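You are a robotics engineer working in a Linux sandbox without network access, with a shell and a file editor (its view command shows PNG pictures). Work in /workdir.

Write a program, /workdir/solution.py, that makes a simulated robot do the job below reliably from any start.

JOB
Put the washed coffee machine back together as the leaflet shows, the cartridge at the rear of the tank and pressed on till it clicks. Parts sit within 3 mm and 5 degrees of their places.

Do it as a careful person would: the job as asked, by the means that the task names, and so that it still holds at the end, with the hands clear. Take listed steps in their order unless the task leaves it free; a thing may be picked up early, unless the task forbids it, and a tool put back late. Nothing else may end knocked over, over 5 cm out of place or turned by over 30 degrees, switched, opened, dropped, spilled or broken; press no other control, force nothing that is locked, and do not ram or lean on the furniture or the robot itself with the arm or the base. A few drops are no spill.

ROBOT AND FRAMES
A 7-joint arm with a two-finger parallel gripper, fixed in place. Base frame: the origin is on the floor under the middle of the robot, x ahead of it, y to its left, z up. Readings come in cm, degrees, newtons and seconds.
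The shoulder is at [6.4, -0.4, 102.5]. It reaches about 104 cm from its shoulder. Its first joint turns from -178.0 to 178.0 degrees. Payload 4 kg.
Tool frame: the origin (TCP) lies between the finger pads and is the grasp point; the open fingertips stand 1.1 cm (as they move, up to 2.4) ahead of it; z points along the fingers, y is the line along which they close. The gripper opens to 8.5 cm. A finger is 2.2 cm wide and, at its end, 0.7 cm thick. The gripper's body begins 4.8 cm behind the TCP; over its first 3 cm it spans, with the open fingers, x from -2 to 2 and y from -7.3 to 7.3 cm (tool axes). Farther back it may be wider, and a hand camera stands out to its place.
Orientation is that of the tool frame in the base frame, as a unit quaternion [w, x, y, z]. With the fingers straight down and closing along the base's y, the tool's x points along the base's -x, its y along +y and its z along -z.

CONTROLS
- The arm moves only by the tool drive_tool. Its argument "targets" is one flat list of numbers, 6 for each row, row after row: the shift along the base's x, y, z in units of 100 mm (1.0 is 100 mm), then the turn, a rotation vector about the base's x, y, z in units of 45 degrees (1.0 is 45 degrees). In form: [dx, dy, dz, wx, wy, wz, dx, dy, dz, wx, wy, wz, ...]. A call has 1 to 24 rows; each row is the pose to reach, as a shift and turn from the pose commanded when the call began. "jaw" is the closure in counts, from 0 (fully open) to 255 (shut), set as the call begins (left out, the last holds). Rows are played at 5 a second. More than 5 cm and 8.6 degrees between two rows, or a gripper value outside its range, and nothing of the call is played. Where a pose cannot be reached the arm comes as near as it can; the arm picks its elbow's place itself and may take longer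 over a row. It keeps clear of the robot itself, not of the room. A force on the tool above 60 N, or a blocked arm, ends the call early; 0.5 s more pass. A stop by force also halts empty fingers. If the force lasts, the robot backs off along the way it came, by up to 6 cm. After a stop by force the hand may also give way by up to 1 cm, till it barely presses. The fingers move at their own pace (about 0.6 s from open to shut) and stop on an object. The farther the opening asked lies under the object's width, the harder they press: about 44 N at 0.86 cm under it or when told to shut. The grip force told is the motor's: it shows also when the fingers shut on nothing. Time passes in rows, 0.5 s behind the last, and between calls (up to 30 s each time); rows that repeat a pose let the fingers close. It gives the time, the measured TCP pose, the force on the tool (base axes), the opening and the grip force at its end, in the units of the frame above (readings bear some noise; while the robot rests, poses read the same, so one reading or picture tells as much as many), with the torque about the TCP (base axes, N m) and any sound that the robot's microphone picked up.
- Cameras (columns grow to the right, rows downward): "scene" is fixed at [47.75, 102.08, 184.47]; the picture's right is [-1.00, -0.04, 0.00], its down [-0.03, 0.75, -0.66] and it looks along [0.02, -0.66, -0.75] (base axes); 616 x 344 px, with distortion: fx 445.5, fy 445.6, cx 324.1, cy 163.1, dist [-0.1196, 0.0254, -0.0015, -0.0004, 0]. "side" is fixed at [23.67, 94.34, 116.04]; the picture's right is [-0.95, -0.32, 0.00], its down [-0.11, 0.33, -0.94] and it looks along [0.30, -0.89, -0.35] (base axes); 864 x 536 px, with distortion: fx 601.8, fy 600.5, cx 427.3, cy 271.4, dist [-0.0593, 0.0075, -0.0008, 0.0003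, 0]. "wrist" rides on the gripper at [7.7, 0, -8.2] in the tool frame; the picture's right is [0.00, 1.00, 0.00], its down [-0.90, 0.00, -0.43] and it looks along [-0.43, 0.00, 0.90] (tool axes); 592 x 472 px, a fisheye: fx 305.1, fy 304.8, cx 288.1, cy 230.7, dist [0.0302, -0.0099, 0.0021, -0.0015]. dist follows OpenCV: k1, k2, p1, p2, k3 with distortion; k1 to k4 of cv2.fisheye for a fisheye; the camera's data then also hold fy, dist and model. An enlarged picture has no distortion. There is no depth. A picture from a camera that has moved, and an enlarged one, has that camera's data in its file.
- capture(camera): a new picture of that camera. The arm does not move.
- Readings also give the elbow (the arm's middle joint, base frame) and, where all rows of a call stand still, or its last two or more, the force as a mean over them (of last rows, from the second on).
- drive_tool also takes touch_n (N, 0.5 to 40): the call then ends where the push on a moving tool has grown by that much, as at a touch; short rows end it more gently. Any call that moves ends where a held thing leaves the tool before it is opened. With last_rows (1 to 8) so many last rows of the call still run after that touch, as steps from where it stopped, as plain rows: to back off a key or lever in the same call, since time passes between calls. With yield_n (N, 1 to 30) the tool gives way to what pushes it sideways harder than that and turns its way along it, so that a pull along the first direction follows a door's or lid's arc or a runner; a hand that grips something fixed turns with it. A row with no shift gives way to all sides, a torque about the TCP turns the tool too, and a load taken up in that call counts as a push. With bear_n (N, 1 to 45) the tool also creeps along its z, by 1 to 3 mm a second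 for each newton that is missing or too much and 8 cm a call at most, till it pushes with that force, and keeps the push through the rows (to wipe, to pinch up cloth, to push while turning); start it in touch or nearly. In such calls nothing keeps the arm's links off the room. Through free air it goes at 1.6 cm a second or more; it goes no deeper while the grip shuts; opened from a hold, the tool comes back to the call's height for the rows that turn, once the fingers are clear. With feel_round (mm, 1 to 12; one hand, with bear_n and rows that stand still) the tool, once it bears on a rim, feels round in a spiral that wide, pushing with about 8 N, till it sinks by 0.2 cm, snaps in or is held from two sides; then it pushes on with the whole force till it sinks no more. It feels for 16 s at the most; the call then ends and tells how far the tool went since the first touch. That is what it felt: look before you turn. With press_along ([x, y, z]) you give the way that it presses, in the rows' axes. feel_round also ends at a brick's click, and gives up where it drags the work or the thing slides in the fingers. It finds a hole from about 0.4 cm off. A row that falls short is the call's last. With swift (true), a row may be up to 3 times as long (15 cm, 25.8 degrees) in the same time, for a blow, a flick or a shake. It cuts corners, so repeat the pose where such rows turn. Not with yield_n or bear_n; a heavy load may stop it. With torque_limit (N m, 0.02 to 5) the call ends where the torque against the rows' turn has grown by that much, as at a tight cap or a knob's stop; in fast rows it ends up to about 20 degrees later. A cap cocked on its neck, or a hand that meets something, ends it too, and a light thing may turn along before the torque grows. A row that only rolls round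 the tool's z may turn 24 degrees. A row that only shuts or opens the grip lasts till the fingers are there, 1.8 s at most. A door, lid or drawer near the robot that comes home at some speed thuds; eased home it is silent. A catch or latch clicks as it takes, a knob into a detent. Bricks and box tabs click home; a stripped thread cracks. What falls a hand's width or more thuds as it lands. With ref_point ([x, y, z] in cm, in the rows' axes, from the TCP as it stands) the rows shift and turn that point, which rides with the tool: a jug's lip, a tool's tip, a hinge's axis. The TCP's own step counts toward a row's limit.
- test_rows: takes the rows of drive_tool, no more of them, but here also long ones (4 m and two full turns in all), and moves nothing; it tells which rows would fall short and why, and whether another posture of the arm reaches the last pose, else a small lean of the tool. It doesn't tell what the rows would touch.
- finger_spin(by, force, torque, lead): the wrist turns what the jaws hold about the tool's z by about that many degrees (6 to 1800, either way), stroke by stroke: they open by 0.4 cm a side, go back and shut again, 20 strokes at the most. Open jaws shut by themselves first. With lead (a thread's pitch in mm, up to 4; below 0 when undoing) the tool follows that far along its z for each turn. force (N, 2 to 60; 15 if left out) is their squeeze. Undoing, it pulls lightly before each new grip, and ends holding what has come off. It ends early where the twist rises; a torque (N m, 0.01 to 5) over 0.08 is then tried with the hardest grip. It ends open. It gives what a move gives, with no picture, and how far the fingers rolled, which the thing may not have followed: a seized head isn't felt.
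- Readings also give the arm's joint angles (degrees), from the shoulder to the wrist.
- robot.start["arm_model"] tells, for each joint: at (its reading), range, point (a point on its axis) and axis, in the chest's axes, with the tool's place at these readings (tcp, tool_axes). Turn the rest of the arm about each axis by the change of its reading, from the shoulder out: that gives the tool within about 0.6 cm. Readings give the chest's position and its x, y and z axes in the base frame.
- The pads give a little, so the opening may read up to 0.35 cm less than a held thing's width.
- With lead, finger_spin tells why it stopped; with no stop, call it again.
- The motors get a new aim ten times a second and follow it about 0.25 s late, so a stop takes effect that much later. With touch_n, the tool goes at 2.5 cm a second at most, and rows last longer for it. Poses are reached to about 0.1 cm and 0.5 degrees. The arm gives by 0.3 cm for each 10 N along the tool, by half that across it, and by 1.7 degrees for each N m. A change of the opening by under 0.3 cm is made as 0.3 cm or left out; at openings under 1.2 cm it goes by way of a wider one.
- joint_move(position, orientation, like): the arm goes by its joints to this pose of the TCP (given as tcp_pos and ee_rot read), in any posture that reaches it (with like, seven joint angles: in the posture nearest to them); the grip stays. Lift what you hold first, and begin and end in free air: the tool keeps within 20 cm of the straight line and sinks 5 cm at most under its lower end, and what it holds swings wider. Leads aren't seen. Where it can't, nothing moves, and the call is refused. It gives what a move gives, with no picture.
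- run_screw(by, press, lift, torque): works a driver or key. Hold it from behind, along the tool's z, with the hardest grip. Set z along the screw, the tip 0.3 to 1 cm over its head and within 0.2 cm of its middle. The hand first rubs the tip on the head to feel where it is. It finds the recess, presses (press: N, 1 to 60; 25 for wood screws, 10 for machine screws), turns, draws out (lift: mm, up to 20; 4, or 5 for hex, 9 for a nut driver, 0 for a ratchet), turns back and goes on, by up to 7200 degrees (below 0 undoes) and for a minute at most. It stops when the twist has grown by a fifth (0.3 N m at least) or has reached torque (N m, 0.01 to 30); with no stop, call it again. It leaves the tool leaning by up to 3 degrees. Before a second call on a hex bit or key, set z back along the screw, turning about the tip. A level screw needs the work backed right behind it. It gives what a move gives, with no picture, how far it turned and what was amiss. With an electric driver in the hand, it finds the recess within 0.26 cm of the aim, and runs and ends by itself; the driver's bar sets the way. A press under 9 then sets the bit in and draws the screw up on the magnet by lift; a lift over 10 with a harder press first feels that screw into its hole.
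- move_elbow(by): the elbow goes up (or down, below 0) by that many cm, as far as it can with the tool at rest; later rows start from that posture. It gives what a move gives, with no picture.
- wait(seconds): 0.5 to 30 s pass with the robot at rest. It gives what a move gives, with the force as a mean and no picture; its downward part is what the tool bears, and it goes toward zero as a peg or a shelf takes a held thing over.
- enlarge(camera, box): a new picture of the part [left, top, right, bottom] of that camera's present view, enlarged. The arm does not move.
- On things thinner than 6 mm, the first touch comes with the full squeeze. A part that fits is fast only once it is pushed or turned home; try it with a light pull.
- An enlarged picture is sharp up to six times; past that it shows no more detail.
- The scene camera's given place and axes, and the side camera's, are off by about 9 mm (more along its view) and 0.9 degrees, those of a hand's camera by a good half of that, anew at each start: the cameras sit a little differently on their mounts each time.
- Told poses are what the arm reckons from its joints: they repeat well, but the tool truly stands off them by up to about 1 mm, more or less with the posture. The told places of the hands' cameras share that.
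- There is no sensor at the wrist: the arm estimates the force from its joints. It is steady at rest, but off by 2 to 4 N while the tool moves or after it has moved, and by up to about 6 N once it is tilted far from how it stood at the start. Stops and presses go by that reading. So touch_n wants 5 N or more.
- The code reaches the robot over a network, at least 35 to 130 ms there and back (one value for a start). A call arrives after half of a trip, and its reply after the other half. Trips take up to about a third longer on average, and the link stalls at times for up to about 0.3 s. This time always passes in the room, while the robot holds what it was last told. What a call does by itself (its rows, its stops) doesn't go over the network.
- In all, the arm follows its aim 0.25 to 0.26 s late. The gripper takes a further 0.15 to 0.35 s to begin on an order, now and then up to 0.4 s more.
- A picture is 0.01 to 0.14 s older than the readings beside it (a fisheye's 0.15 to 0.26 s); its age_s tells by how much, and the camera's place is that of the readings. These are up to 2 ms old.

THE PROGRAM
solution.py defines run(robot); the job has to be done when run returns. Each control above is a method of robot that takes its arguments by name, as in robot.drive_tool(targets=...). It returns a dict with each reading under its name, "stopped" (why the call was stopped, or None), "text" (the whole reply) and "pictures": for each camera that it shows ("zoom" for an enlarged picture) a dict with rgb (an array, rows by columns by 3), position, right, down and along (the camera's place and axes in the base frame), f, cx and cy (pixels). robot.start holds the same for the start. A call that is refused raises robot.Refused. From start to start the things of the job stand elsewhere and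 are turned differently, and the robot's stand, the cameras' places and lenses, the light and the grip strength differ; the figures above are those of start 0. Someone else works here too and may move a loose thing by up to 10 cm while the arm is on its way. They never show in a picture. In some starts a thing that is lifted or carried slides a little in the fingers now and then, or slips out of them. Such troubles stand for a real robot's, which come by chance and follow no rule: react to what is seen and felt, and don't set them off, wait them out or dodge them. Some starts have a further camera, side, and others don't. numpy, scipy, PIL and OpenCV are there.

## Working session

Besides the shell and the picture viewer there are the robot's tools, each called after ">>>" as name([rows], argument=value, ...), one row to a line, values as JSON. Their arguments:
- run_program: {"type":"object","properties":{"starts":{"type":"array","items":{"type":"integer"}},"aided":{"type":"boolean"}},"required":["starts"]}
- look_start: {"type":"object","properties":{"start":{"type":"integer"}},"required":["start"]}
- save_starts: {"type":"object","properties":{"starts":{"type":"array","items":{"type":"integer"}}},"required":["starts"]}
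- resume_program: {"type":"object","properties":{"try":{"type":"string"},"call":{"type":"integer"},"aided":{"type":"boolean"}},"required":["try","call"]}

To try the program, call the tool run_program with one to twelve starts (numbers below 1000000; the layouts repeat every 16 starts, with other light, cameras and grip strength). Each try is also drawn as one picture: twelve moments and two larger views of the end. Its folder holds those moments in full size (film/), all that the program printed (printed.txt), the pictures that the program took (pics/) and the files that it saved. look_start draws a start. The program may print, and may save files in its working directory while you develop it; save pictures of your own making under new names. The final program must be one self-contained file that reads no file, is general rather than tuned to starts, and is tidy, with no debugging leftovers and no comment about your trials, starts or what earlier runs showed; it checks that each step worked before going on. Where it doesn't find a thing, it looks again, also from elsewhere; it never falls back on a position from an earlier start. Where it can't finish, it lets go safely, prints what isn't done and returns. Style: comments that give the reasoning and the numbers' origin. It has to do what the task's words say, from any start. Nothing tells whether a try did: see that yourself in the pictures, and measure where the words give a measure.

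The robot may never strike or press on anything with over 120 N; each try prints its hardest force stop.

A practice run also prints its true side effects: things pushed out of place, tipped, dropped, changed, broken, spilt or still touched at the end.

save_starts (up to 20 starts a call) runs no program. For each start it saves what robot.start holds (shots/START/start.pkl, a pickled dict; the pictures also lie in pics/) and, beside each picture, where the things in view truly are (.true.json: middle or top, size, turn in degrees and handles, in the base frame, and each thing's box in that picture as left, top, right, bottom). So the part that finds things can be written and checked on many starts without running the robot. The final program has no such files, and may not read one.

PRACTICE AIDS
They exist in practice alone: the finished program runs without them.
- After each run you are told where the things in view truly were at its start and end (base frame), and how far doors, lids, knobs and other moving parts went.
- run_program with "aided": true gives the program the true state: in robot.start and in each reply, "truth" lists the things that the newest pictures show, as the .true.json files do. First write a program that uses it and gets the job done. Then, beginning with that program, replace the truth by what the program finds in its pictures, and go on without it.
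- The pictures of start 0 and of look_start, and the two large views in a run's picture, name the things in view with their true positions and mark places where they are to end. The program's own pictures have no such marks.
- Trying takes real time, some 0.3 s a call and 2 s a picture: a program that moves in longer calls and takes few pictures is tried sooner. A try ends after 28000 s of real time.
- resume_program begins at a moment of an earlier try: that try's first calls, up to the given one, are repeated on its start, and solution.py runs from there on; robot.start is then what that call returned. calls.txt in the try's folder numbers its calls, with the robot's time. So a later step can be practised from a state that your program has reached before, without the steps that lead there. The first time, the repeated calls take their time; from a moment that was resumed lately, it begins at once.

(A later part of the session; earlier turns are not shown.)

View /workdir/tmp/a.png

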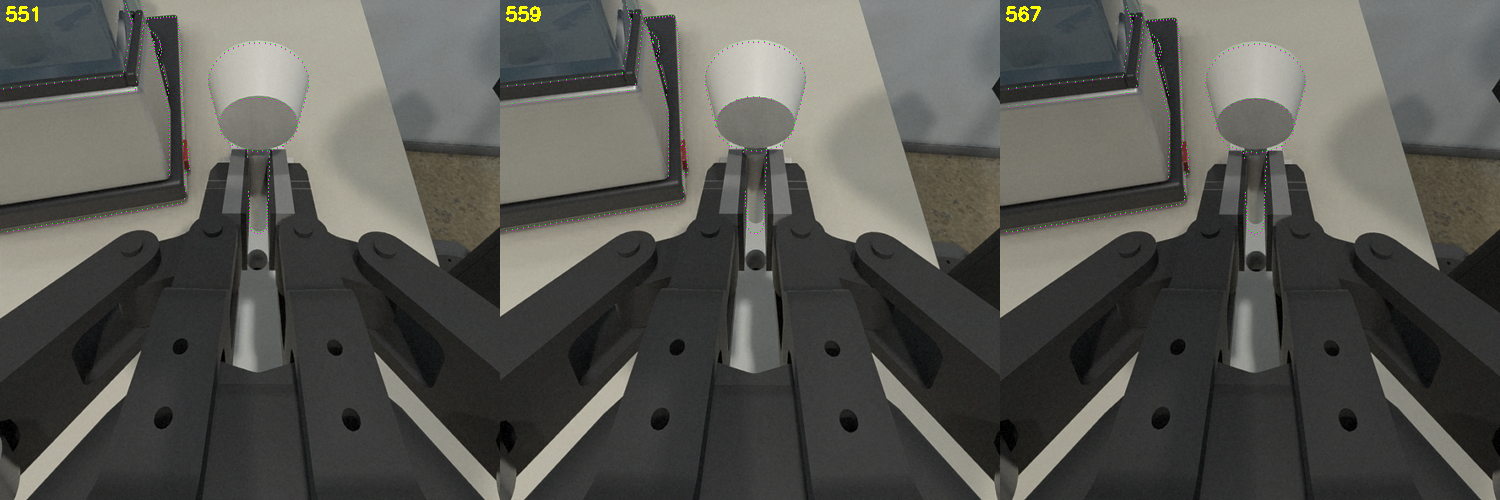

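```bash
cd /workdir && cat src/a_geometry.py
```

```text
import collections
import contextlib
import copy
import functools
import itertools

import numpy as np
import cv2
from numpy.linalg import inv
from scipy.ndimage import gaussian_filter1d, maximum_filter
from scipy.spatial import ConvexHull
from scipy.spatial.transform import Rotation, Slerp

# ----------------------------------------------------------------------------------------
# Poses: 4 x 4 matrices, lengths in cm, angles in degrees.
# ----------------------------------------------------------------------------------------
X, Y, Z = np.eye(3)


def unit(v):
    v = np.asarray(v, float)
    return v / np.maximum(np.linalg.norm(v, axis=-1, keepdims=True), 1e-12)


def wrap(angle):
    return (angle + 180.0) % 360.0 - 180.0


def shift(*v):
    T = np.eye(4)
    T[:3, 3] = v[0] if len(v) == 1 else v
    return T


def turn(axis, angle):
    """Rotation about a unit axis through the origin (Rodrigues' formula)."""
    x, y, z = axis
    K = np.array([[0, -z, y], [z, 0, -x], [-y, x, 0]], float)
    a = np.radians(angle)
    T = np.eye(4)
    T[:3, :3] += np.sin(a) * K + (1 - np.cos(a)) * K @ K
    return T


def twist(v):
    """The pose given by a shift (first three numbers) and a rotation vector (last three)."""
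    angle = np.linalg.norm(v[3:])
    T = turn(np.asarray(v[3:]) / angle, angle) if angle > 1e-12 else np.eye(4)
    T[:3, 3] = v[:3]
    return T


def rotvec(T):
    return Rotation.from_matrix(T[:3, :3]).as_rotvec(degrees=True)


def frame(origin, x, y, z):
    T = shift(origin)
    T[:3, :3] = Rotation.from_matrix(np.column_stack([x, y, z])).as_matrix()
    return T


def apply(T, points):
    return np.asarray(points, float) @ T[:3, :3].T + T[:3, 3]


def heading(v):
    return np.degrees(np.arctan2(v[1], v[0]))


def angle_between(a, b):
    return np.degrees(np.arccos(np.clip(np.sum(unit(a) * unit(b), -1), -1, 1)))


# ----------------------------------------------------------------------------------------
# Solids. Each has a mesh (to predict its edges in a picture) and a distance function (to
# keep the hand off it).
# ----------------------------------------------------------------------------------------
class Box:
    """A box between the given x, y and z bounds, with edges rounded by `radius`."""

    def __init__(self, x, y, z, colour=None, radius=0.0, place=np.eye(4)):
        bounds = np.array([(-b, b) if np.isscalar(b) else b for b in (x, y, z)], float)
        self.place = place @ shift(bounds.mean(1))
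        self.half = np.abs(bounds[:, 1] - bounds[:, 0]) / 2
        self.colour, self.radius = colour, radius

    def mesh(self):
        signs = np.array([(i, j, k) for i in (-1, 1) for j in (-1, 1) for k in (-1, 1)])
        # Three steps to a quarter circle follow a rounded edge within 3 % of its radius.
        c, s = np.cos(np.pi / 6), 0.5
        ball = np.array([(1, 0, 0), (0, 1, 0), (0, 0, 1), (c, s, 0), (s, c, 0), (c, 0, s), (s, 0, c),
                         (0, c, s), (0, s, c), unit([1, 1, 1])] if self.radius else [(0, 0, 0)], float)
        corners = self.half - self.radius + self.radius * ball
        points = (signs[:, None] * corners).reshape(-1, 3)
        faces = ConvexHull(points).simplices
        a, b, c = points[faces.T]
        inward = np.sum(np.cross(b - a, c - a) * a, 1) < 0
        faces[inward] = faces[inward, ::-1]
        return apply(self.place, points), faces

    def distance(self, points):
        q = np.abs(apply(inv(self.place), points)) - self.half + self.radius
        return np.linalg.norm(np.maximum(q, 0), axis=-1) + np.minimum(q.max(-1), 0) - self.radius


class Lathe:
    """A turned shape: a closed outline of (radius, height) pairs, counter-clockwise."""

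    def __init__(self, outline, colour=None, place=np.eye(4)):
        self.outline, self.colour, self.place = np.array(outline, float), colour, place

    def mesh(self, n=32):
        a = np.arange(n) * 2 * np.pi / n
        r, z = self.outline.T[:, :, None]
        points = np.stack([r * np.cos(a), r * np.sin(a), z + 0 * a], -1).reshape(-1, 3)
        index = np.arange(len(points)).reshape(-1, n)
        index = np.where(r == 0, index[:, :1], index)
        p, q = index, np.roll(index, -1, 1)
        s, t = np.roll(p, -1, 0), np.roll(q, -1, 0)
        faces = np.concatenate([np.stack([p, q, t], -1), np.stack([p, t, s], -1)]).reshape(-1, 3)
        return apply(self.place, points), faces[np.all(faces != np.roll(faces, 1, 1), 1)]

    def distance(self, points):
        local = apply(inv(self.place), points)
        r, z = np.hypot(local[..., 0], local[..., 1]), local[..., 2]
        nearest, inside = np.full(r.shape, np.inf), np.zeros(r.shape, bool)
        for (r0, z0), (r1, z1) in zip(self.outline, np.roll(self.outline, -1, 0)):
            if r0 == r1 == 0:
                continue
            dr, dz = r1 - r0, z1 - z0
            u = np.clip(((r - r0) * dr + (z - z0) * dz) / (dr * dr + dz * dz), 0, 1)
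            nearest = np.minimum(nearest, np.hypot(r - r0 - u * dr, z - z0 - u * dz))
            if dz:
                inside ^= ((z0 > z) != (z1 > z)) & (r < r0 + (z - z0) * dr / dz)
        return np.where(inside, -nearest, nearest)


def rod(radius, z0, z1, colour=None, bevel=0.0, place=np.eye(4)):
    side = [(radius - bevel, z0), (radius, z0 + bevel), (radius, z1 - bevel), (radius - bevel, z1)]
    return Lathe([(0, z0)] + (side if bevel else side[1:3]) + [(0, z1)], colour, place)


def ring(inner, outer, z0, z1, colour=None, place=np.eye(4)):
    return Lathe([(inner, z0), (outer, z0), (outer, z1), (inner, z1)], colour, place)


def along(a, b):
    """A frame at a whose z points to b, for two points with the same y."""
    d = np.subtract(b, a)
    return shift(a) @ turn(Y, np.degrees(np.arctan2(d[0], d[2])))


def walls(x, y, z, thickness, colour=None, radius=0.0, place=np.eye(4)):
    """Four walls round a rectangle of the inner half widths x and y."""
    return ([Box(x + thickness, (s * y, s * (y + thickness)), z, colour, radius, place) for s in (-1, 1)]
            + [Box((s * x, s * (x + thickness)), y + radius, z, colour, radius, place) for s in (-1, 1)])


class Model:
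    """A thing made of solids. `hull`, if given, stands for it in the distance function."""

    def __init__(self, solids, hull=None):
        self.hull = hull or solids
        points, faces, colours, count = [], [], [], 0
        for solid in solids:
            p, f = solid.mesh()
            points.append(p)
            faces.append(f + count)
            colours += [solid.colour] * len(f)
            count += len(p)
        self.points, self.faces = np.concatenate(points), np.concatenate(faces)
        self.colours = np.array(colours)
        a, b, c = self.points[self.faces.T]
        self.normals = unit(np.cross(b - a, c - a))
        self.areas = np.linalg.norm(np.cross(b - a, c - a), axis=1) / 2
        outer = self.points if hull is None else np.concatenate([solid.mesh()[0] for solid in hull])
        low, high = outer.min(0), outer.max(0)
        self.middle, self.half = (low + high) / 2, (high - low) / 2
        self.reach = np.linalg.norm(self.points - self.middle, axis=1).max()
        # Every edge of a closed mesh occurs twice, so sorting pairs up its two faces.
        pairs = np.sort(np.stack([self.faces, np.roll(self.faces, -1, 1)], -1).reshape(-1, 2), 1)
        order = np.lexsort(pairs.T)
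        edges, sides = pairs[order[::2]], (order // 3).reshape(-1, 2)
        bend = np.sum(self.normals[sides[:, 0]] * self.normals[sides[:, 1]], 1)
        self.edges, self.sides = edges[bend < 0.9999], sides[bend < 0.9999]
        self.sharp = bend[bend < 0.9999] < np.cos(np.radians(40))

    def distance(self, points):
        return np.min([solid.distance(points) for solid in self.hull], 0)

    def surface(self, count):
        """Points spread evenly over the surface, and the faces they lie on."""
        face = np.searchsorted(np.cumsum(self.areas), (np.arange(count) + 0.5) / count * self.areas.sum())
        # Multiples of two irrational numbers fill a triangle more evenly than random ones.
        u = np.arange(count)[:, None] * [0.7548777, 0.5698403] % 1
        u = np.where(u.sum(1, keepdims=True) > 1, 1 - u, u)
        a, b, c = self.points[self.faces[face].T]
        return a + u[:, :1] * (b - a) + u[:, 1:] * (c - a), face

    def facing(self, eye):
        return np.sum(self.normals * (eye - self.points[self.faces[:, 0]]), 1) > 0

    def hides(self, eye, points, slack=0.03):
        """Which points lie behind this thing by more than the slack, seen from the eye."""
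        rays = points - eye
        length = np.linalg.norm(rays, axis=1)
        u = np.clip(rays @ (self.middle - eye) / length ** 2, 0, 1)
        near = np.linalg.norm(eye + u[:, None] * rays - self.middle, axis=1) < self.reach
        out = np.zeros(len(points), bool)
        if near.any():
            # Written in a triangle's three corner rays, a ray that passes through it has three
            # positive weights, and their sum is its length in units of the way to the triangle.
            corners = self.points[self.faces[self.facing(eye)]] - eye
            corners = corners[np.abs(np.linalg.det(corners)) > 1e-9]
            inverse = np.linalg.inv(corners).transpose(2, 1, 0).astype(np.float32)
            w = [rays[near].astype(np.float32) @ m for m in inverse]
            out[near] = np.any((w[0] > 0) & (w[1] > 0) & (w[2] > 0)
                               & (w[0] + w[1] + w[2] > 1 + slack / length[near, None]), 1)
        return out

    def contour(self, eye, spacing):
        """Points on the outlines and sharp edges seen from the eye. With each come the edge's
        direction, the way across it that leads off its visible face, and that face."""
        front = self.facing(eye)[self.sides]
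        drawn = np.flatnonzero((front[:, 0] != front[:, 1]) | (self.sharp & front.all(1)))
        a, b = self.points[self.edges[drawn].T]
        # Edges are measured as the eye sees them, so those seen end-on get few points.
        length = np.linalg.norm(np.cross(b - a, unit((a + b) / 2 - eye)), axis=1)
        ends = np.cumsum(length)
        s = np.arange(spacing / 2, ends[-1], spacing)
        k = np.searchsorted(ends, s)
        u = 1 - (ends[k] - s) / length[k]
        points, tangent, edge = a[k] + u[:, None] * (b - a)[k], unit(b - a)[k], drawn[k]
        face = self.sides[edge, np.where(front[edge, 0], 0, 1)]
        out = unit(np.cross(tangent, points - eye))
        out *= np.sign(np.sum(out * (points - self.points[self.faces[face]].mean(1)), 1))[:, None]
        seen = ~self.hides(eye, points + 0.01 * out)
        return dict(points=points[seen], tangent=tangent[seen], out=out[seen], face=face[seen],
                    outline=~front[edge[seen]].all(1), edge=edge[seen], u=u[seen])
```

```bash
cd /workdir && grep -n 'PRINT' runs/022_start1025/log.txt | cut -c1-160 | head -40; echo; grep -n 'PRINT' runs/022_start1024/log.txt | cut -c1-160 | head -60
```

```text
976:[ 251  499.5] PRINT Trying again: the tank lid stops 2.1 cm short.
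1022:[ 259  541.4] PRINT Trying again: the tank lid stops 2.1 cm short.
1460:[ 391  783.5] PRINT Trying again: the bracket is not where it was.
1538:[ 421  831.0]   PRINT DROP bracket h 22 went 15 z 1.2 tilt 164 
1541:[ 421  831.0] PRINT Trying again: the bracket has slipped out of the fingers.
2124:[ 519 1105.5] PRINT Stopping: the bracket is nowhere to be seen.
2126:[ 520 1115.2] PRINT Not done: bracket, basket, mesh, basket lid, scoop, outlet arm.
2127:[ 522 1115.2] PRINT OFF: bracket [ -3.97 -19.45 -14.19] yaw -55 tilt 164; basket [ 24.12 -14.94 -13.27] yaw 0 tilt 0; mesh [ 16.62  -2.86 -13.73] yaw 0 til
2128:[ 522 1115.2] PRINT calls 522 time 1115.2 cpu 302

784:[ 205  373.0] PRINT Trying again: the jug has slipped out of the fingers.
788:[ 206  373.4] PRINT Trying again: the arm was stopped on its way: stopped in row 1: the held thing left the tool; the commanded pose is now the measured one
1247:[ 352  615.0]   PRINT DROP bracket h 19 went 16 z 1.8 tilt 180 
1250:[ 352  615.0] PRINT Trying again: the bracket has slipped out of the fingers.
1507:[ 402  773.1] PRINT Trying again: the bracket has slipped out of the fingers.
1675:[ 459  887.9]   PRINT DROP basket h 20 went 13 z 5.2 tilt 141 
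1678:[ 459  887.9] PRINT Trying again: the basket has slipped out of the fingers.
1847:[ 499  981.0] PRINT Trying again: there is no free way for the arm.
2026:[ 554 1074.5] PRINT Trying again: the mesh is not where it was.
2110:[ 582 1136.8]   PRINT HEARD 582 thud mesh
2112:[ 585 1138.8]   PRINT DROP mesh h 23 went 22 z 2.3 tilt 0 
2115:[ 585 1138.8] PRINT Trying again: the mesh has slipped out of the fingers.
2322:[ 641 1253.2] PRINT Trying again: the basket lid has slipped out of the fingers.
2408:[ 670 1311.2]   PRINT HEARD 670 thud basket lid
2410:[ 673 1313.0]   PRINT DROP basket lid h 22 went 30 z 2.2 tilt 140 
2413:[ 673 1313.0] PRINT Trying again: the basket lid has slipped out of the fingers.
2761:[ 772 1519.0]   PRINT HEARD 772 thud, thud, thud scoop
2763:[ 775 1521.0]   PRINT DROP scoop h 24 went 6 z 0.9 tilt 90 
2766:[ 775 1521.0] PRINT Trying again: the scoop has slipped out of the fingers.
2848:[ 791 1554.4] PRINT Trying again: the scoop is not where it was.
2969:[ 820 1624.4] PRINT Trying again: the block is not where it was.
2992:[ 828 1648.4]   PRINT HEARD 828 thud scoop
2995:[ 828 1648.4] PRINT Trying again: the scoop has slipped out of the fingers.
3317:[ 907 1806.6] PRINT Trying again: the outlet arm is not where it was.
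3577:[ 972 1962.3] PRINT Stopping: the outlet arm is nowhere to be seen.
3579:[ 973 1970.9] PRINT Not done: outlet arm.
3580:[ 975 1970.9] PRINT OFF: outlet arm [ 23.9  -34.76 -96.  ] yaw 7 tilt 90
3581:[ 975 1970.9] PRINT calls 975 time 1970.9 cpu 333
```

```bash
cd /workdir && W=190 ./lg 022_start1025 195 275 'fit |> |view' | cut -c1-190 | sed -n '1,200p' | grep -vE 'refit (0|machine)' | tail -90
```

```text
[ 209 378.1] < settle 0.7307442720255535 tank: d[-0. -0. -0.2] yaw -0.4 tilt 0.0/0 (0.0s)
[ 209 378.1] < line_up None pipe: d[ 0.03 0.04 -0.15] yaw 0.0 tilt 0.1/0; tank: d[-0. -0. -0.2] yaw -0.4 tilt 0.0/0 (0.3s)
[ 210 379.7] . drive 3 [ 69.21 10.24 108.6 ] F [-0.8 -0.1 0.2] w 1.2 q [ 2 37 0 50 -16 80 53] 
[ 211 385.1] . drive 24 {'touch_n': 7.0} [ 69.29 10.22 102.86] F [-2.3 0.4 -0.4] w 1.2 q [ 1 38 -1 60 -16 70 56] 
[ 212 389.5] . drive 19 {'touch_n': 7.0} [69.21 10.26 98.19] F [-0.6 -0.5 0.1] w 1.2 q [ 1 39 -2 66 -16 63 58] 
[ 213 391.9] . drive 9 {'touch_n': 7.0} [69.24 10.17 97.77] F [-0.1 1.3 4.3] w 1.2 q [ 0 39 -2 67 -17 62 59] 
[ 213 391.9] < lower 0 (0.0s)
[ 214 393.9] . drive 5 {'jaw': 198} [69.19 10.17 97.53] F [1.1 1.57 0.93] w 1.97 q [ 0 39 -2 67 -17 62 59] 
[ 215 395.6] . drive 6 [ 68.56 9.29 100.34] F [-0.3 0.3 1.5] w 1.97 q [ -1 37 -2 66 -17 66 59] 
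[ 215 395.6] < put pipe: d[ -0.1 0.1 -11.1] yaw 0.0 tilt 0.0/0; machine: d[-0.11 -0.02 -0.2 ] yaw -0.2 tilt 0.0/0 (2.0s)
[ 216 395.6] < settle 0.669699121862298 pipe: d[ 0.05 0.02 -0.2 ] yaw 0.0 tilt 0.3/0 (0.1s)
[ 216 395.6] < measure (np.float64(0.669699121862298), np.True_) pipe: d[ 0.05 0.02 -0.2 ] yaw 0.0 tilt 0.3/0 (0.1s)
[ 217 399.6] . joint 0 [ 63.74 9.86 113.46] F [ 0.2 0.3 -0.6] w 1.97 q [ 9 31 0 50 0 88 1] 
[ 218 402.0] . drive 5 {'jaw': 0} [ 63.74 9.83 113.38] F [-0.11 -0.2 -0.01] w 8.52 q [10 30 0 51 0 87 1] 
[ 219 402.8] . drive 1 {'touch_n': 12.0} [ 63.73 9.75 113.45] F [-1.7 -0.4 0. ] w 8.52 q [10 31 0 50 0 88 1] 
[ 221 405.5] . joint 0 [ 60.35 5.73 110.94] F [1.2 1. 1.9] w 8.52 q [ -9 14 0 90 -35 56 -29] 
[ 222 406.3] . drive 1 {'touch_n': 12.0} [ 60.31 5.6 110.81] F [-0.2 1.4 1.2] w 8.52 q [-10 15 0 90 -36 56 -28] 
[ 224 409.1] . joint 0 [ 56.61 6.8 106.45] F [ 0.6 -0.1 -0.2] w 8.52 q [ 6 12 -1 95 -1 50 1] 
[ 225 411.6] . joint 0 [ 58.05 10.62 110.06] F [-0.1 -1.5 0.5] w 8.52 q [ 20 9 -4 100 34 44 30] 
[ 226 412.4] . drive 1 {'touch_n': 12.0} [ 58.05 10.63 110.17] F [-0.1 -0.4 1.9] w 8.52 q [ 21 8 -4 100 35 43 30] 
[ 227 412.4] < settle 0.6579341619051564 pipe: d[ 0.07 -0.01 -0.2 ] yaw 0.0 tilt 0.3/0 (0.2s)
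[ 227 412.4] < measure (np.float64(0.6579341619051564), np.True_) pipe: d[ 0.07 -0.01 -0.2 ] yaw 0.0 tilt 0.3/0 (0.3s)
[ 227 412.4] < sits True pipe: d[ 0.07 -0.01 -0.2 ] yaw 0.0 tilt 0.3/0 (1.1s)
[ 227 412.4] < next_step t[60 c1.1] machine[60 c2.7] grips [0.69 3.4 2.29]a-90w2.4/c2.3 (0.0s)
[ 228 418.2] . joint 0 [73.57 27.55 93.4 ] F [-0.9 1.2 2.8] w 8.52 q [ 16 42 -1 102 30 -25 -19] 
[ 229 420.3] . drive 5 {'jaw': 153} [73.61 27.64 93.44] F [0.26 0.93 2.79] w 3.36 q [ 16 42 -1 102 30 -25 -20] 
[ 231 426.5] . drive 6 {'touch_n': 12.0} [73.56 27.49 80.3 ] F [ 0.1 -0.4 2.9] w 3.36 q [ 20 57 5 102 21 -41 -13] 
[ 233 429.9] . drive 13 {'touch_n': 7.0} [76.4 29.36 78.51] F [0.5 1.3 1.5] w 3.36 q [ 21 61 5 94 21 -38 -14] 
[ 235 432.8] . drive 10 {'touch_n': 7.0} [78.28 30.43 77.31] F [ 0. -0.4 2. ] w 3.36 q [ 21 64 4 89 22 -35 -16] 
[ 236 434.8] . drive 5 {'jaw': 220} [78.28 30.43 77.32] F [-0.04 -0.52 2.35] w 2.4 q [ 21 64 4 89 22 -35 -16] 
[ 237 436.2] . drive 4 [78.31 30.37 78.51] F [ 0.7 -0.1 1.2] w 2.4 q [ 21 63 4 90 22 -34 -16] 
[ 238 436.2] < refit_held 0.8204308236402833 tank lid: d[ 0.16 0.01 -0.14] yaw -0.1 tilt 0.4/0 (0.0s)
[ 238 436.2] < take tank lid: d[ 0.16 0.01 -0.14] yaw -0.1 tilt 0.4/0; machine: d[-0.06 -0.08 -0.2 ] yaw -0.3 tilt 0.0/0 (0.9s)
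[ 238 436.2] < next_step machine[60 c2.6] grips [0.72 3.46 2.28]a-90w2.4/c0.0 (0.0s)
[ 239 440.0] . drive 11 [ 82.31 31.75 117.13] F [-0.1 -2.1 2.7] w 2.4 q [ 21 38 5 86 22 -34 -15] 
[ 240 444.8] . joint 0 [ 82.68 5.96 100.6 ] F [0.2 0.2 1. ] w 2.4 q [ 2 40 2 69 -18 31 42] 
[ 241 450.9] . joint 0 [ 66.11 9.64 114.91] F [-0.2 -1.1 1.2] w 2.4 q [-17 43 -1 53 -58 96 99] 
[ 243 457.5] . drive 6 {'touch_n': 12.0} [ 66.09 9.67 101.63] F [-1. 0.3 0.7] w 2.4 q [-17 48 -1 67 -58 86 116] 
[ 244 457.5] < refit_held 0.8309147616089997 tank lid: d[ 0.02 0.04 -0.03] yaw -0.3 tilt 2.6/3 (0.0s)
[ 244 457.5] < settle 0 tank: d[ 0.17 0.06 -0.2 ] yaw -0.1 tilt 0.0/0 (0.1s)
[ 244 457.5] < settle 0 pipe: d[ 0.19 0.12 -0.2 ] yaw 0.0 tilt 0.3/0 (0.0s)
[ 244 457.5] < line_up None tank lid: d[ 0.02 0.04 -0.03] yaw -0.3 tilt 2.6/3; tank: d[ 0.17 0.06 -0.2 ] yaw -0.1 tilt 0.0/0 (0.5s)
[ 245 459.5] . drive 4 [ 66.18 9.86 102.08] F [-1. -0.3 2.5] w 2.4 q [-16 47 -1 67 -57 85 116] 
[ 246 459.5] < refit_held 0.8406969646822801 tank lid: d[0.04 0.13 0.03] yaw -0.3 tilt 0.4/1 (0.0s)
[ 246 459.5] < settle 0 tank: d[ 0.25 0.09 -0.2 ] yaw -0.4 tilt 0.0/0 (0.1s)
[ 246 459.5] < settle 0 pipe: d[ 0.26 0.14 -0.2 ] yaw 0.0 tilt 0.3/0 (0.0s)
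[ 246 459.5] < line_up None tank lid: d[0.04 0.13 0.03] yaw -0.3 tilt 0.4/1; tank: d[ 0.25 0.09 -0.2 ] yaw -0.4 tilt 0.0/0 (0.5s)
[ 247 461.2] . drive 3 [ 66.23 9.96 102.16] F [-0.7 0.4 0.9] w 2.4 q [-16 47 -1 67 -56 84 116] 
[ 248 463.9] . drive 16 {'touch_n': 7.0} [ 66.38 10.11 100.45] F [-0.7 -0.3 2.2] w 2.4 q [-16 48 -1 68 -56 83 117] TOUCH@11
[ 249 481.1] . drive 8 {'bear_n': 9, 'press_along': [0, 0, -1], 'feel_round': 4} [ 66.38 10.27 100.4 ] F [-0.93 -0.07 9.66] w 2.4 q [-17 47 -3 69 -56 81 118] 
[ 250 497.9] . drive 8 {'bear_n': 9, 'press_along': [0, 0, -1], 'feel_round': 7} [ 65.75 10.35 100.35] F [-0.61 -0.16 9.67] w 2.4 q [-18 47 -4 70 -55 80 118] 
[ 250 497.9] < lower 2.129946213155364 (0.0s)
[ 251 499.5] . drive 4 {'touch_n': 20} [ 66.19 10.08 101.63] F [-0.4 0.8 1. ] w 2.4 q [-17 47 -4 66 -54 83 114] 
[ 251 499.5] <! put Trouble('the tank lid stops 2.1 cm short')
[ 251 499.5] PRINT Trying again: the tank lid stops 2.1 cm short.
[ 251 499.5] < next_step machine[57 c2.4] grips [0.79 3.45 2.67]a-90w2.4/c0.0 (0.0s)
[ 252 500.5] . joint 0 [ 66.27 9.98 102.11] F [-0.7 1.2 0.2] w 2.4 q [-15 47 1 67 -57 85 116] 
[ 253 501.3] . drive 1 {'touch_n': 12.0} [ 66.27 9.97 102.09] F [-0.5 0.9 0.6] w 2.4 q [-15 47 1 67 -57 85 116] 
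[ 254 501.3] < refit_held 0.8369406593851353 tank lid: d[ 0.05 0.1 -0.05] yaw -0.4 tilt 0.3/1 (0.0s)
[ 254 501.3] < settle 0.6169360255138688 tank: d[ 0.55 0.07 -0.2 ] yaw -1.5 tilt 0.0/0 (0.1s)
[ 254 501.3] < settle 0 pipe: d[ 0.45 0.11 -0.2 ] yaw 0.0 tilt 0.3/0 (0.0s)
[ 254 501.3] < line_up None tank lid: d[ 0.05 0.1 -0.05] yaw -0.4 tilt 0.3/1; tank: d[ 0.55 0.07 -0.2 ] yaw -1.5 tilt 0.0/0 (0.5s)
[ 255 503.0] . drive 3 [ 66.51 9.92 102.15] F [ 0.8 -0.2 1.9] w 2.4 q [-16 47 0 67 -58 84 116] 
[ 256 505.8] . drive 16 {'touch_n': 7.0} [ 66.71 10.06 100.44] F [0. 0.8 2.6] w 2.4 q [-16 48 0 68 -58 83 117] TOUCH@11
[ 257 523.0] . drive 8 {'bear_n': 9, 'press_along': [0, 0, -1], 'feel_round': 4} [ 66.76 10.26 100.41] F [-0.8 0.24 9.44] w 2.4 q [-16 47 -1 70 -57 80 117] 
[ 258 539.8] . drive 8 {'bear_n': 9, 'press_along': [0, 0, -1], 'feel_round': 7} [ 66.14 10.35 100.36] F [-0.58 0.3 9.54] w 2.4 q [-17 47 -3 71 -56 80 118] 
[ 258 539.8] < lower 2.1363855002221754 (0.0s)
[ 259 541.4] . drive 4 {'touch_n': 20} [ 66.52 10.05 101.59] F [ 1.4 -0.4 1.2] w 2.4 q [-17 47 -3 68 -55 82 114] 
[ 259 541.4] <! put Trouble('the tank lid stops 2.1 cm short')
[ 259 541.4] PRINT Trying again: the tank lid stops 2.1 cm short.
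[ 259 541.4] < next_step t[58 c1.8] t[10 c0.0] machine[10 c0.2] grips [0.81 3.45 2.68]a-90w2.4/c0.0 [0. 3.26 1.21]a180w1.2/c0.3 (0.1s)
[ 260 543.8] . drive 5 [ 66.49 10.07 115.46] F [ 0.5 -0.8 1.3] w 2.4 q [-17 42 -4 52 -54 94 96] 
[ 261 551.6] . joint 0 [75.31 -3.75 97.93] F [-0.8 1.3 0.4] w 2.4 q [-3 35 -2 80 9 33 23] 
[ 262 551.6] REFUSED joint_move it found no way there; nothing moved
[ 263 554.5] . drive 11 [ 65.18 26.94 100.41] F [-0.5 0.6 2.1] w 2.4 q [-21 38 -49 107 24 -6 12] 
[ 264 563.9] . drive 8 {'touch_n': 12.0} [65.15 27.05 78.92] F [0.5 1.4 3. ] w 2.4 q [ -8 61 -30 111 25 -34 23] 
[ 265 563.9] < refit_held 0.7808824545265929 tank lid: d[ 0.07 0.06 -0.02] yaw 0.3 tilt 0.6/1 (0.0s)
[ 265 563.9] < line_up None tank lid: d[ 0.07 0.06 -0.02] yaw 0.3 tilt 0.6/1; tank: d[ 0.45 -0.03 -0.2 ] yaw -1.5 tilt 0.0/0 (0.1s)
[ 266 565.2] . drive 3 [65.2 27. 78.91] F [-1.1 -0.8 1.1] w 2.4 q [ -8 62 -30 111 25 -36 23] 
[ 267 566.8] . drive 5 {'touch_n': 7.0} [65.23 26.87 78.13] F [ 0.1 -0.2 1.4] w 2.4 q [ -8 62 -29 111 25 -36 23] 
[ 268 568.7] . drive 9 {'touch_n': 7.0} [65.19 27.07 78. ] F [0. 1. 2.7] w 2.4 q [ -9 63 -30 110 26 -35 23] TOUCH@7
[ 268 568.7] < lower 0 (0.0s)
[ 269 570.7] . drive 5 {'jaw': 150} [65.19 27.07 78.01] F [-0.22 1.12 2.36] w 3.48 q [ -9 63 -30 110 26 -35 23] 
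[ 270 573.1] . drive 9 [61.63 23.42 81.23] F [-0.1 0.5 0.8] w 3.48 q [-14 57 -31 119 28 -36 22] 
[ 271 573.1] < put tank lid: d[ 0.11 0.06 -0.18] yaw 0.2 tilt 0.0/0; machine: d[ 0.26 0.06 -0.2 ] yaw -1.4 tilt 0.0/0 (1.5s)
[ 271 573.1] < next_step t[10 c0.0] machine[10 c0.2] grips [0. 3.26 1.21]a180w1.2/c0.3 (0.0s)
[ 272 575.1] . drive 6 [61.65 23.39 99.46] F [1.1 0. 2.5] w 3.48 q [-30 37 -54 115 32 -8 7] 
[ 273 576.2] . drive 2 [ 61.58 23.39 102.47] F [0.4 1.5 2.4] w 3.48 q [-34 36 -60 113 32 -3 6] 
[ 274 577.3] . drive 2 [ 61.63 23.41 105.52] F [-0.5 1.4 1.3] w 3.48 q [-37 35 -66 110 32 3 5] 
[ 275 578.4] . drive 2 [ 61.62 23.37 108.48] F [ 0.7 -0.3 0.8] w 3.48 q [-40 34 -72 107 31 8 5] 
```

```bash
cd /workdir && grep -h '< survey' runs/01[67]*/log.txt runs/02*/log.txt | cut -c1-140; grep -h -c 'fit ' runs/022_start1025/log.txt; W=190 ./lg 022_start1025 0 50 '\. |view' | grep -E 'fit machine|calib|surv' | head -30
```

```text
[  34   61.3] < survey mount [0.28 0.05 0.02][-0.68  0.42  0.07] h 74.07 lost [] (21.5s)
[  36   56.5] < survey mount [-0.31  0.22  0.84][ 0.09 -0.39  0.38] h 74.02 lost [] (21.4s)
[  34   63.1] < survey mount [0.37 0.23 0.9 ][ 0.12  0.12 -0.09] h 74.06 lost [] (22.7s)
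[  61   91.5] < survey mount [0.38 0.18 0.26][0.34 0.03 0.32] h 73.99 lost [] (25.4s)
[  36   62.6] < survey mount [-0.43  0.01 -0.29][ 0.34 -0.33 -0.61] h 73.87 lost [] (20.8s)
[  34   61.5] < survey mount [-0.01  0.41 -0.56][-0.05 -0.08  0.41] h 73.96 lost [] (22.0s)
[  35   50.3] < survey mount [ 0.1   0.37 -0.8 ][-0.2   0.06 -0.03] h 73.95 lost [] (18.9s)
[  35   62.1] < survey mount [ 0.01 -0.38 -0.23][-0.04  0.49 -0.37] h 73.90 lost [] (21.4s)
[  34   60.1] < survey mount [ 0.33 -0.09 -0.92][-0.26  0.23 -0.29] h 73.95 lost [] (23.5s)
[  34   55.4] < survey mount [ 0.05 -0.25 -0.53][-0.06 -0.   -0.14] h 73.98 lost [] (23.5s)
[  34   64.7] < survey mount [-0.43 -0.24 -0.79][-0.07  0.01  0.02] h 73.87 lost [] (22.5s)
[ 106  159.7] < survey mount [ 0.11 -0.03  0.69][-0.03  0.18  0.14] h 74.01 lost ['block', 'tank', 'cartridge', 'jug', 'bracket', 'scoop', '
[  34   58.5] < survey mount [ 0.04 -0.33 -0.26][-0.49  0.51  0.33] h 74.04 lost [] (22.8s)
[  34   54.5] < survey mount [-0.43 -0.26 -1.05][-0.72  0.27  0.05] h 73.94 lost [] (23.6s)
[  35   56.2] < survey mount [ 0.22  0.51 -0.26][ 0.4  -0.35  0.4 ] h 73.99 lost [] (22.9s)
[  34   64.1] < survey mount [-0.43  0.49 -0.51][ 0.16 -0.53  0.36] h 73.87 lost [] (23.7s)
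[  34   65.2] < survey mount [-0.27  0.13  0.15][-0.42  0.18 -0.05] h 73.95 lost [] (20.3s)
[  34   56.8] < survey mount [ 0.08 -0.33 -0.49][ 0.22 -0.25  0.31] h 73.87 lost [] (20.6s)
[  34   62.3] < survey mount [ 0.17 -0.   -0.24][-0.05  0.14  0.2 ] h 74.12 lost [] (21.1s)
[  36   56.6] < survey mount [-0.19 -0.44  0.46][ 0.42 -0.63 -0.14] h 74.03 lost [] (20.0s)
[  35   62.5] < survey mount [-0.12 -0.29 -0.4 ][ 0.36 -0.36  0.25] h 74.03 lost [] (21.0s)
[  35   53.5] < survey mount [-0.17  0.54  0.05][ 0.37  0.03 -0.08] h 73.99 lost [] (20.3s)
[  36   59.1] < survey mount [ 0.63 -0.2  -0.33][0.15 0.19 0.59] h 73.94 lost [] (20.1s)
[  35   62.5] < survey mount [-0.56 -0.19  0.37][-0.47  0.45  0.63] h 73.92 lost [] (20.7s)
[  80  109.5] < survey mount [ 0.05 -0.24  0.6 ][-0.19 -0.51  0.86] h 74.02 lost [] (24.4s)
[  38   61.3] < survey mount [-0.02 -0.35 -1.  ][-0.09  0.12 -0.1 ] h 74.00 lost [] (20.6s)
[  36   65.3] < survey mount [ 0.6  -0.13  0.48][0.34 0.15 0.14] h 74.00 lost [] (21.9s)
[  35   66.8] < survey mount [-0.1   0.3   0.21][-0.01 -0.4  -0.19] h 73.94 lost [] (19.9s)
[  35   60.2] < survey mount [ 0.17  0.2  -0.92][-0.03 -0.2   0.29] h 74.07 lost [] (21.6s)
[  34   59.9] < survey mount [-0.11  0.08  0.13][-0.11 -0.42  0.37] h 73.96 lost [] (20.4s)
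[  65   98.1] < survey mount [-0.2   0.25  0.64][-0.15 -0.18  0.31] h 73.96 lost [] (24.3s)
[  34   62.7] < survey mount [-0.51 -0.41  0.25][-0.28  0.25  1.05] h 74.11 lost [] (20.9s)
[  34   64.2] < survey mount [-0.04  0.36 -0.1 ][-0.73 -0.06  0.01] h 74.02 lost [] (19.6s)
[  35   62.8] < survey mount [-0.28  0.11  0.77][-0.12  0.04 -0.05] h 74.02 lost [] (19.9s)
[  66  108.3] < survey mount [-1.27 -0.43 -0.99][-0.2  -0.2   0.37] h 73.80 lost [] (26.7s)
[  35   52.8] < survey mount [ 0.37 -0.29  1.01][-0.12 -0.22  0.5 ] h 74.00 lost [] (20.1s)
[  34   62.1] < survey mount [-0.05 -0.05  0.07][ 0.02  0.64 -0.49] h 73.87 lost [] (21.0s)
1121
[ 0 0.0] > survey
[ 48 77.3] > calibrate
```

```bash
cd /workdir && sed -n 1,260p runs/022_start1025/log.txt | grep -vE '\] +\. |view ' | cut -c1-150 | grep -vE 'fit (leaflet|tank|cart|jug|pipe|tube|brack|bask|mesh|scoop|outlet|block).*sup 0\.[0-5]' | head -90
```

```text
[   0    0.0] > survey
[   0    0.0]  > travel
[   3   10.0]  > travel
[   6   13.0]  > travel
[   9   16.1]  > travel
[  12   19.1]  > travel
[  15   22.2]  > travel
[  18   25.8]  > find leaflet
[  18   25.8]  < find False  (2.5s)
[  18   25.8]  > find machine
[  18   25.8]   fit machine sup 0.54 n 1790 moved [-0.83  0.54 -0.  ] [-0.    0.    1.35]
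[  18   25.8]   fit machine sup 0.54 n 1791 moved [-0.01 -0.   -0.  ] [-0.    0.    0.12]
[  18   25.8]   fit machine sup 0.54 n 1796 moved [-1.22 -0.71 -0.  ] [-0.   0.   1.5]
[  18   25.8]   fit machine sup 0.54 n 1791 moved [-0.01 -0.01 -0.  ] [-0.    0.   -0.02]
[  18   25.8]   fit machine sup 0.53 n 1795 moved [ 1.41  1.73 -0.  ] [0.   0.   0.99]
[  18   25.8]   fit machine sup 0.54 n 1790 moved [ 0.05  0.06 -0.  ] [-0.   0.   0.5]
[  18   25.8]   fit machine sup 0.38 n 1842 moved [ 1.48 -0.   -0.  ] [ 0.   -0.    5.49]
[  18   25.8]   fit machine sup 0.53 n 1800 moved [ 1.57 -0.42 -0.  ] [ 0.  -0.   8.9]
[  18   25.8]   fit machine sup 0.54 n 1791 moved [ 0.15  0.27 -0.  ] [-0.    0.    2.03]
[  18   25.8]   fit machine sup 0.30 n 1800 moved [-0.67  0.22 -0.  ] [ 0.   -0.   -0.17]
[  18   25.8]   fit machine sup 0.40 n 1838 moved [ 0.93 -0.7  -0.  ] [0.   0.   6.81]
[  18   25.8]   fit machine sup 0.54 n 1797 moved [ 1.3  -0.25 -0.  ] [-0.  0.  9.]
[  18   25.8]   fit machine sup 0.54 n 1791 moved [-0.01  0.   -0.  ] [-0.    0.    0.65]
[  18   25.8]   fit machine sup 0.30 n 599 moved [-0.23 -0.09  0.  ] [ 0.    0.   -0.34]
[  18   25.8]   fit machine sup 0.30 n 1816 moved [1.21 0.54 0.  ] [ 0.   -0.   -1.03]
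[  18   25.8]   fit machine sup 0.26 n 1797 moved [ 0.17  0.11 -0.  ] [-0.    0.    4.82]
[  18   25.8]   fit machine sup 0.35 n 1166 moved [-0.59 -0.37  0.  ] [ 0.    0.   -1.77]
[  18   25.8]   fit machine sup 0.36 n 1179 moved [-0.25 -0.15  0.  ] [ 0.    0.   -1.21]
[  18   25.8]   fit machine sup 0.29 n 1757 moved [-0.34  0.34  0.  ] [-0.    0.   -1.31]
[  18   25.8]   fit machine sup 0.28 n 1806 moved [-0.24  0.41 -0.  ] [-0.    0.   -1.09]
[  18   25.8]  < find False  (3.0s)
[  18   25.8]  > travel
[  21   35.0]  > find_in_holder leaflet
[  21   35.0]  < find_in_holder False  (0.0s)
[  21   35.0]  > find leaflet
[  21   35.0]  < find False  (0.1s)
[  21   35.0]  > travel
[  24   39.8]  > travel
[  27   48.7]  > find_in_holder leaflet
[  27   48.7]  < find_in_holder False  (0.0s)
[  27   48.7]  > find leaflet
[  27   48.7]  < find False  (1.6s)
[  27   48.7]  > travel
[  30   57.5]  > travel
[  33   60.3]  > travel
[  36   63.6]  > travel
[  39   66.4]  > travel
[  42   69.2]  > travel
[  45   73.2]  > find leaflet
[  45   73.2]   fit leaflet sup 0.60 n 1977 moved [-0.74  0.26 -0.  ] [-0.   -0.    2.99]
[  45   73.2]   fit leaflet sup 0.60 n 1976 moved [ 0. -0. -0.] [-0.   -0.    0.01]
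[  45   73.2]   fit leaflet sup 0.60 n 1974 moved [ 1.1   2.74 -0.  ] [-0.   -0.   -3.54]
[  45   73.2]   fit leaflet sup 0.60 n 1976 moved [-0.  0. -0.] [-0.   -0.   -0.01]
[  45   73.2]  < find True  (1.0s)
[  45   73.2]  > travel
[  48   77.3]  > find_in_holder machine
[  48   77.3]  < find_in_holder False  (0.0s)
[  48   77.3]  > find machine
[  48   77.3]   fit machine sup 0.64 n 461 moved [-0.71  0.56 -0.  ] [-0.    0.   -5.89]
[  48   77.3]   fit machine sup 0.64 n 461 moved [-0.  0. -0.] [-0.    0.   -0.08]
[  48   77.3]   fit machine sup 0.29 n 457 moved [0.32 0.72 0.  ] [ 0.   -0.    1.71]
[  48   77.3]   fit machine sup 0.33 n 472 moved [-0.98 -0.78 -0.  ] [-0.    0.   -1.39]
[  48   77.3]   fit machine sup 0.35 n 471 moved [-0.12 -0.13 -0.  ] [-0.   -0.    0.38]
[  48   77.3]   fit machine sup 0.29 n 413 moved [-0.24  0.49 -0.  ] [ 0.   -0.   -1.77]
[  48   77.3]  < find True machine: d[-0.14 -1.76 -0.  ] yaw 0.0 tilt 0.0/0 (0.2s)
[  48   77.3]  > calibrate
[  48   77.3]   > travel
[  51   79.6]   > travel
[  54   83.5]   > travel
[  58   90.0]   > travel
[  62   97.5]   > travel
[  66  108.3]   fit machine sup 0.78 n 3587 moved [ 0.1   1.68 -0.19] [ 0.    0.   -0.16]
[  66  108.3]  > find block
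[  66  108.3]   fit block sup 0.64 n 724 moved [ 0.03 -0.25  0.  ] [-0.    0.    0.01]
[  66  108.3]   fit block sup 0.64 n 724 moved [-0. -0.  0.] [-0.    0.    0.01]
[  66  108.3]   fit block sup 0.70 n 702 moved [ 0.03 -0.25  0.  ] [-0.    0.    0.01]
[  66  108.3]   fit block sup 0.64 n 726 moved [0.   2.19 0.  ] [-0.    0.   -0.01]
[  66  108.3]  < find True  (2.1s)
[  66  108.3]  > find tank
[  66  108.3]   fit tank sup 0.71 n 436 moved [ 0.23 -0.13  0.  ] [ 0.   -0.   -0.01]
[  66  108.3]   fit tank sup 0.68 n 432 moved [0.2  0.03 0.  ] [ 0.   -0.   -0.08]
[  66  108.3]   fit tank sup 0.68 n 432 moved [ 0. -0.  0.] [ 0. -0. -0.]
[  66  108.3]   fit tank sup 0.68 n 433 moved [-2.03 -0.38  0.  ] [ 0.   -0.   -0.08]
[  66  108.3]   fit tank sup 0.68 n 432 moved [-0. -0.  0.] [ 0. -0.  0.]
[  66  108.3]  < find True tank: d[-0.02 -0.17 -0.19] yaw -0.0 tilt 0.0/0 (1.3s)
[  66  108.3]  > find cartridge
[  66  108.3]   fit cartridge sup 0.64 n 140 moved [ 0.33  0.03 -0.  ] [ 0.   0.  -0.8]
[  66  108.3]   fit cartridge sup 0.64 n 140 moved [ 0.  0. -0.] [ 0.  0. -0.]
[  66  108.3]  < find True cartridge: d[ 0.13 -0.33 -0.2 ] yaw 0.0 tilt 90.0/90 (3.0s)
[  66  108.3]  > find tank lid
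```

```bash
cd /workdir && cat dev/t_route.py | head -40; cat dev/data.py | head -40; cat dev/ed.py; cat dev/truthpose.py | head -40
```

```text
from show import *
from h_job import *
class R: pass
def job_at(run,n,what=None):
    d=loadrun(run); st=[s for s in d['shots'] if s['kind']=='state' and s['n']==n and (what is None or s['what']==what)][0]
    r=R(); r.start=d['start']; job=Job(r); job.scene.poses={k:frame(p[:3,3],*p[:3,:3].T) for k,p in st['poses'].items()}; job.scene.bases=st['bases']; job.scene.table[:]=st['table']; job.camera.mount=st['mount']
    job.held,job.grip,job.width,job.lost=st['held'],st['grip'],st['width'],st['lost']; vars(job).update(st['extra'])
    job.arm.pose,job.arm.angles,job.arm.opening=st['tool'],st['angles'],st['opening']
    return job
if __name__=='__main__':
    job=job_at('015_start1',113); arm,scene=job.arm,job.scene
    pl=Planner(arm,scene,'cartridge',(job.grip,job.width)); station,pose,tool,_,_=pl.next_step(job.seat('cartridge'))
    goal=shift(0,0,1.2)@tool; print(goal, arm.posture(goal), arm.posture(arm.pose))
    balls=job.balls()
    lowest=[np.min(placed(p,balls)@[0,0,1,-1]) for p in (arm.pose,goal)]
    for height in scene.height+np.arange(14.5,52,6):
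        up,down=(arm.rise(p,height-low) for p,low in zip((arm.pose,goal),lowest))
        angles=np.linspace(arm.angles_for(up[-1],arm.angles[4]),arm.angles_for(down[-1],arm.posture(goal)[3]),41); over=arm.forward(angles)
        print(height,[scene.clearance(arm_balls(arm,l,balls)).min().round(2) for l in (up,over,down)], down[-1][:3,3], over[:,2,3].min())
        if height<90: print(scene.clearance(arm_balls(arm,down,balls)), down[:,:3,3])
import sys,pickle,time,glob,os; sys.path.insert(0,'/workdir/src')
from c_vision import *
from PIL import Image
np.set_printoptions(suppress=True,precision=2,linewidth=200)
class Cam: 
    def __init__(s): s.mount=np.eye(4)
def mkview(v,cam):
    t=v['told']; cam.on_tool=inv(v['tool'])@t; w=View(dict(rgb=v['rgb'],position=t[:3,3],right=t[:3,0],down=t[:3,1],along=t[:3,2],f=v['f'],cx=v['centre'][0],cy=v['centre'][1]),cam,v['tool'],v['opening']); w.kind=v.get('kind'); return w
exec(open('/workdir/dev/truthpose.py').read())
import json
def start_truth(s):
    th={}
    for f in glob.glob(f'/workdir/shots/{s%16}/pics/*.true.json'):
        for t in json.load(open(f))['things']: th[t['name']]=t
    return truth_poses(th.values())
def load(run):
    d=pickle.load(open(f'/workdir/runs/{run}/survey.pkl','rb')); cam=Cam()
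    cam.table=d['table']; d['cam']=cam; d['start']=start_truth(int(run.split('start')[1])); d['views']=[mkview(v,cam) for v in d['views']]; return d
def draw(view,bodies,others=(),size=480,gamma=.8):
    im=cv2.resize(((view.rgb/255.)**gamma*255).astype(np.uint8),(size,size),interpolation=cv2.INTER_CUBIC); k=size/view.size[0]
    for b in bodies:
        e=view.edges(b,list(bodies)+list(others))
        for (u,v) in (view.pixels(apply(b[1],e['points']))+.5)*k-.5:
            if 0<=u<size-1 and 0<=v<size-1: im[int(round(v)),int(round(u))]=(0,255,0); im[min(int(round(v))+1,size-1),int(round(u))]=(255,0,255)
    return im
def sheet(ims,cols=4,out='/workdir/tmp/a.png'):
    ims=list(ims)
    while len(ims)%cols: ims.append(ims[0]*0)
    Image.fromarray(np.vstack([np.hstack(ims[i:i+cols]) for i in range(0,len(ims),cols)])).save(out)
RUNS=sorted(r.split('/')[-2] for r in glob.glob('/workdir/runs/*/survey.pkl') if '009_' not in r)
def level(model,pose): return shift(*apply(pose,model.middle)[:2],pose[2,3])
def sub(f,a,b,n=1):
    p='/workdir/src/'+f; s=open(p).read(); assert s.count(a)==n,(f,a,s.count(a)); open(p,'w').write(s.replace(a,b))
def between(f,a,b,new):
    p='/workdir/src/'+f; s=open(p).read(); i=s.index(a); j=s.index(b,i) if b else len(s); open(p,'w').write(s[:i]+new+s[j:])
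TRUTH_NAMES = {'coffee machine': 'machine', 'water tank': 'tank', 'riser pipe': 'pipe', 'tank lid': 'tank lid', 'coffee jug': 'jug', 'jug lid': 'jug lid',
  'mixing tube': 'tube', 'basket bracket': 'bracket', 'filter basket': 'basket', 'mesh filter': 'mesh', 'basket lid': 'basket lid', 'outlet arm': 'outlet arm',
  'coffee scoop': 'scoop', 'filter cartridge': 'cartridge', 'drying block': 'block', 'leaflet': 'leaflet'}
def truth_poses(things):
    out = {}
    for t in things:
        n = TRUTH_NAMES.get(t['name'])
        if n is None: continue
        R = turn(Z, t['yaw'])
        if n == 'cartridge': R = R @ turn(Y, t['tilt'])
        if n == 'scoop': R = R @ turn(X, t['tilt'])
        out[n] = shift(t['centre']) @ R @ shift(-PARTS[n].model.middle)
    if 'block' not in out and 'tube' in out: out['block'] = out['tube'] @ shift(0, 0, -.4)
    return out
```

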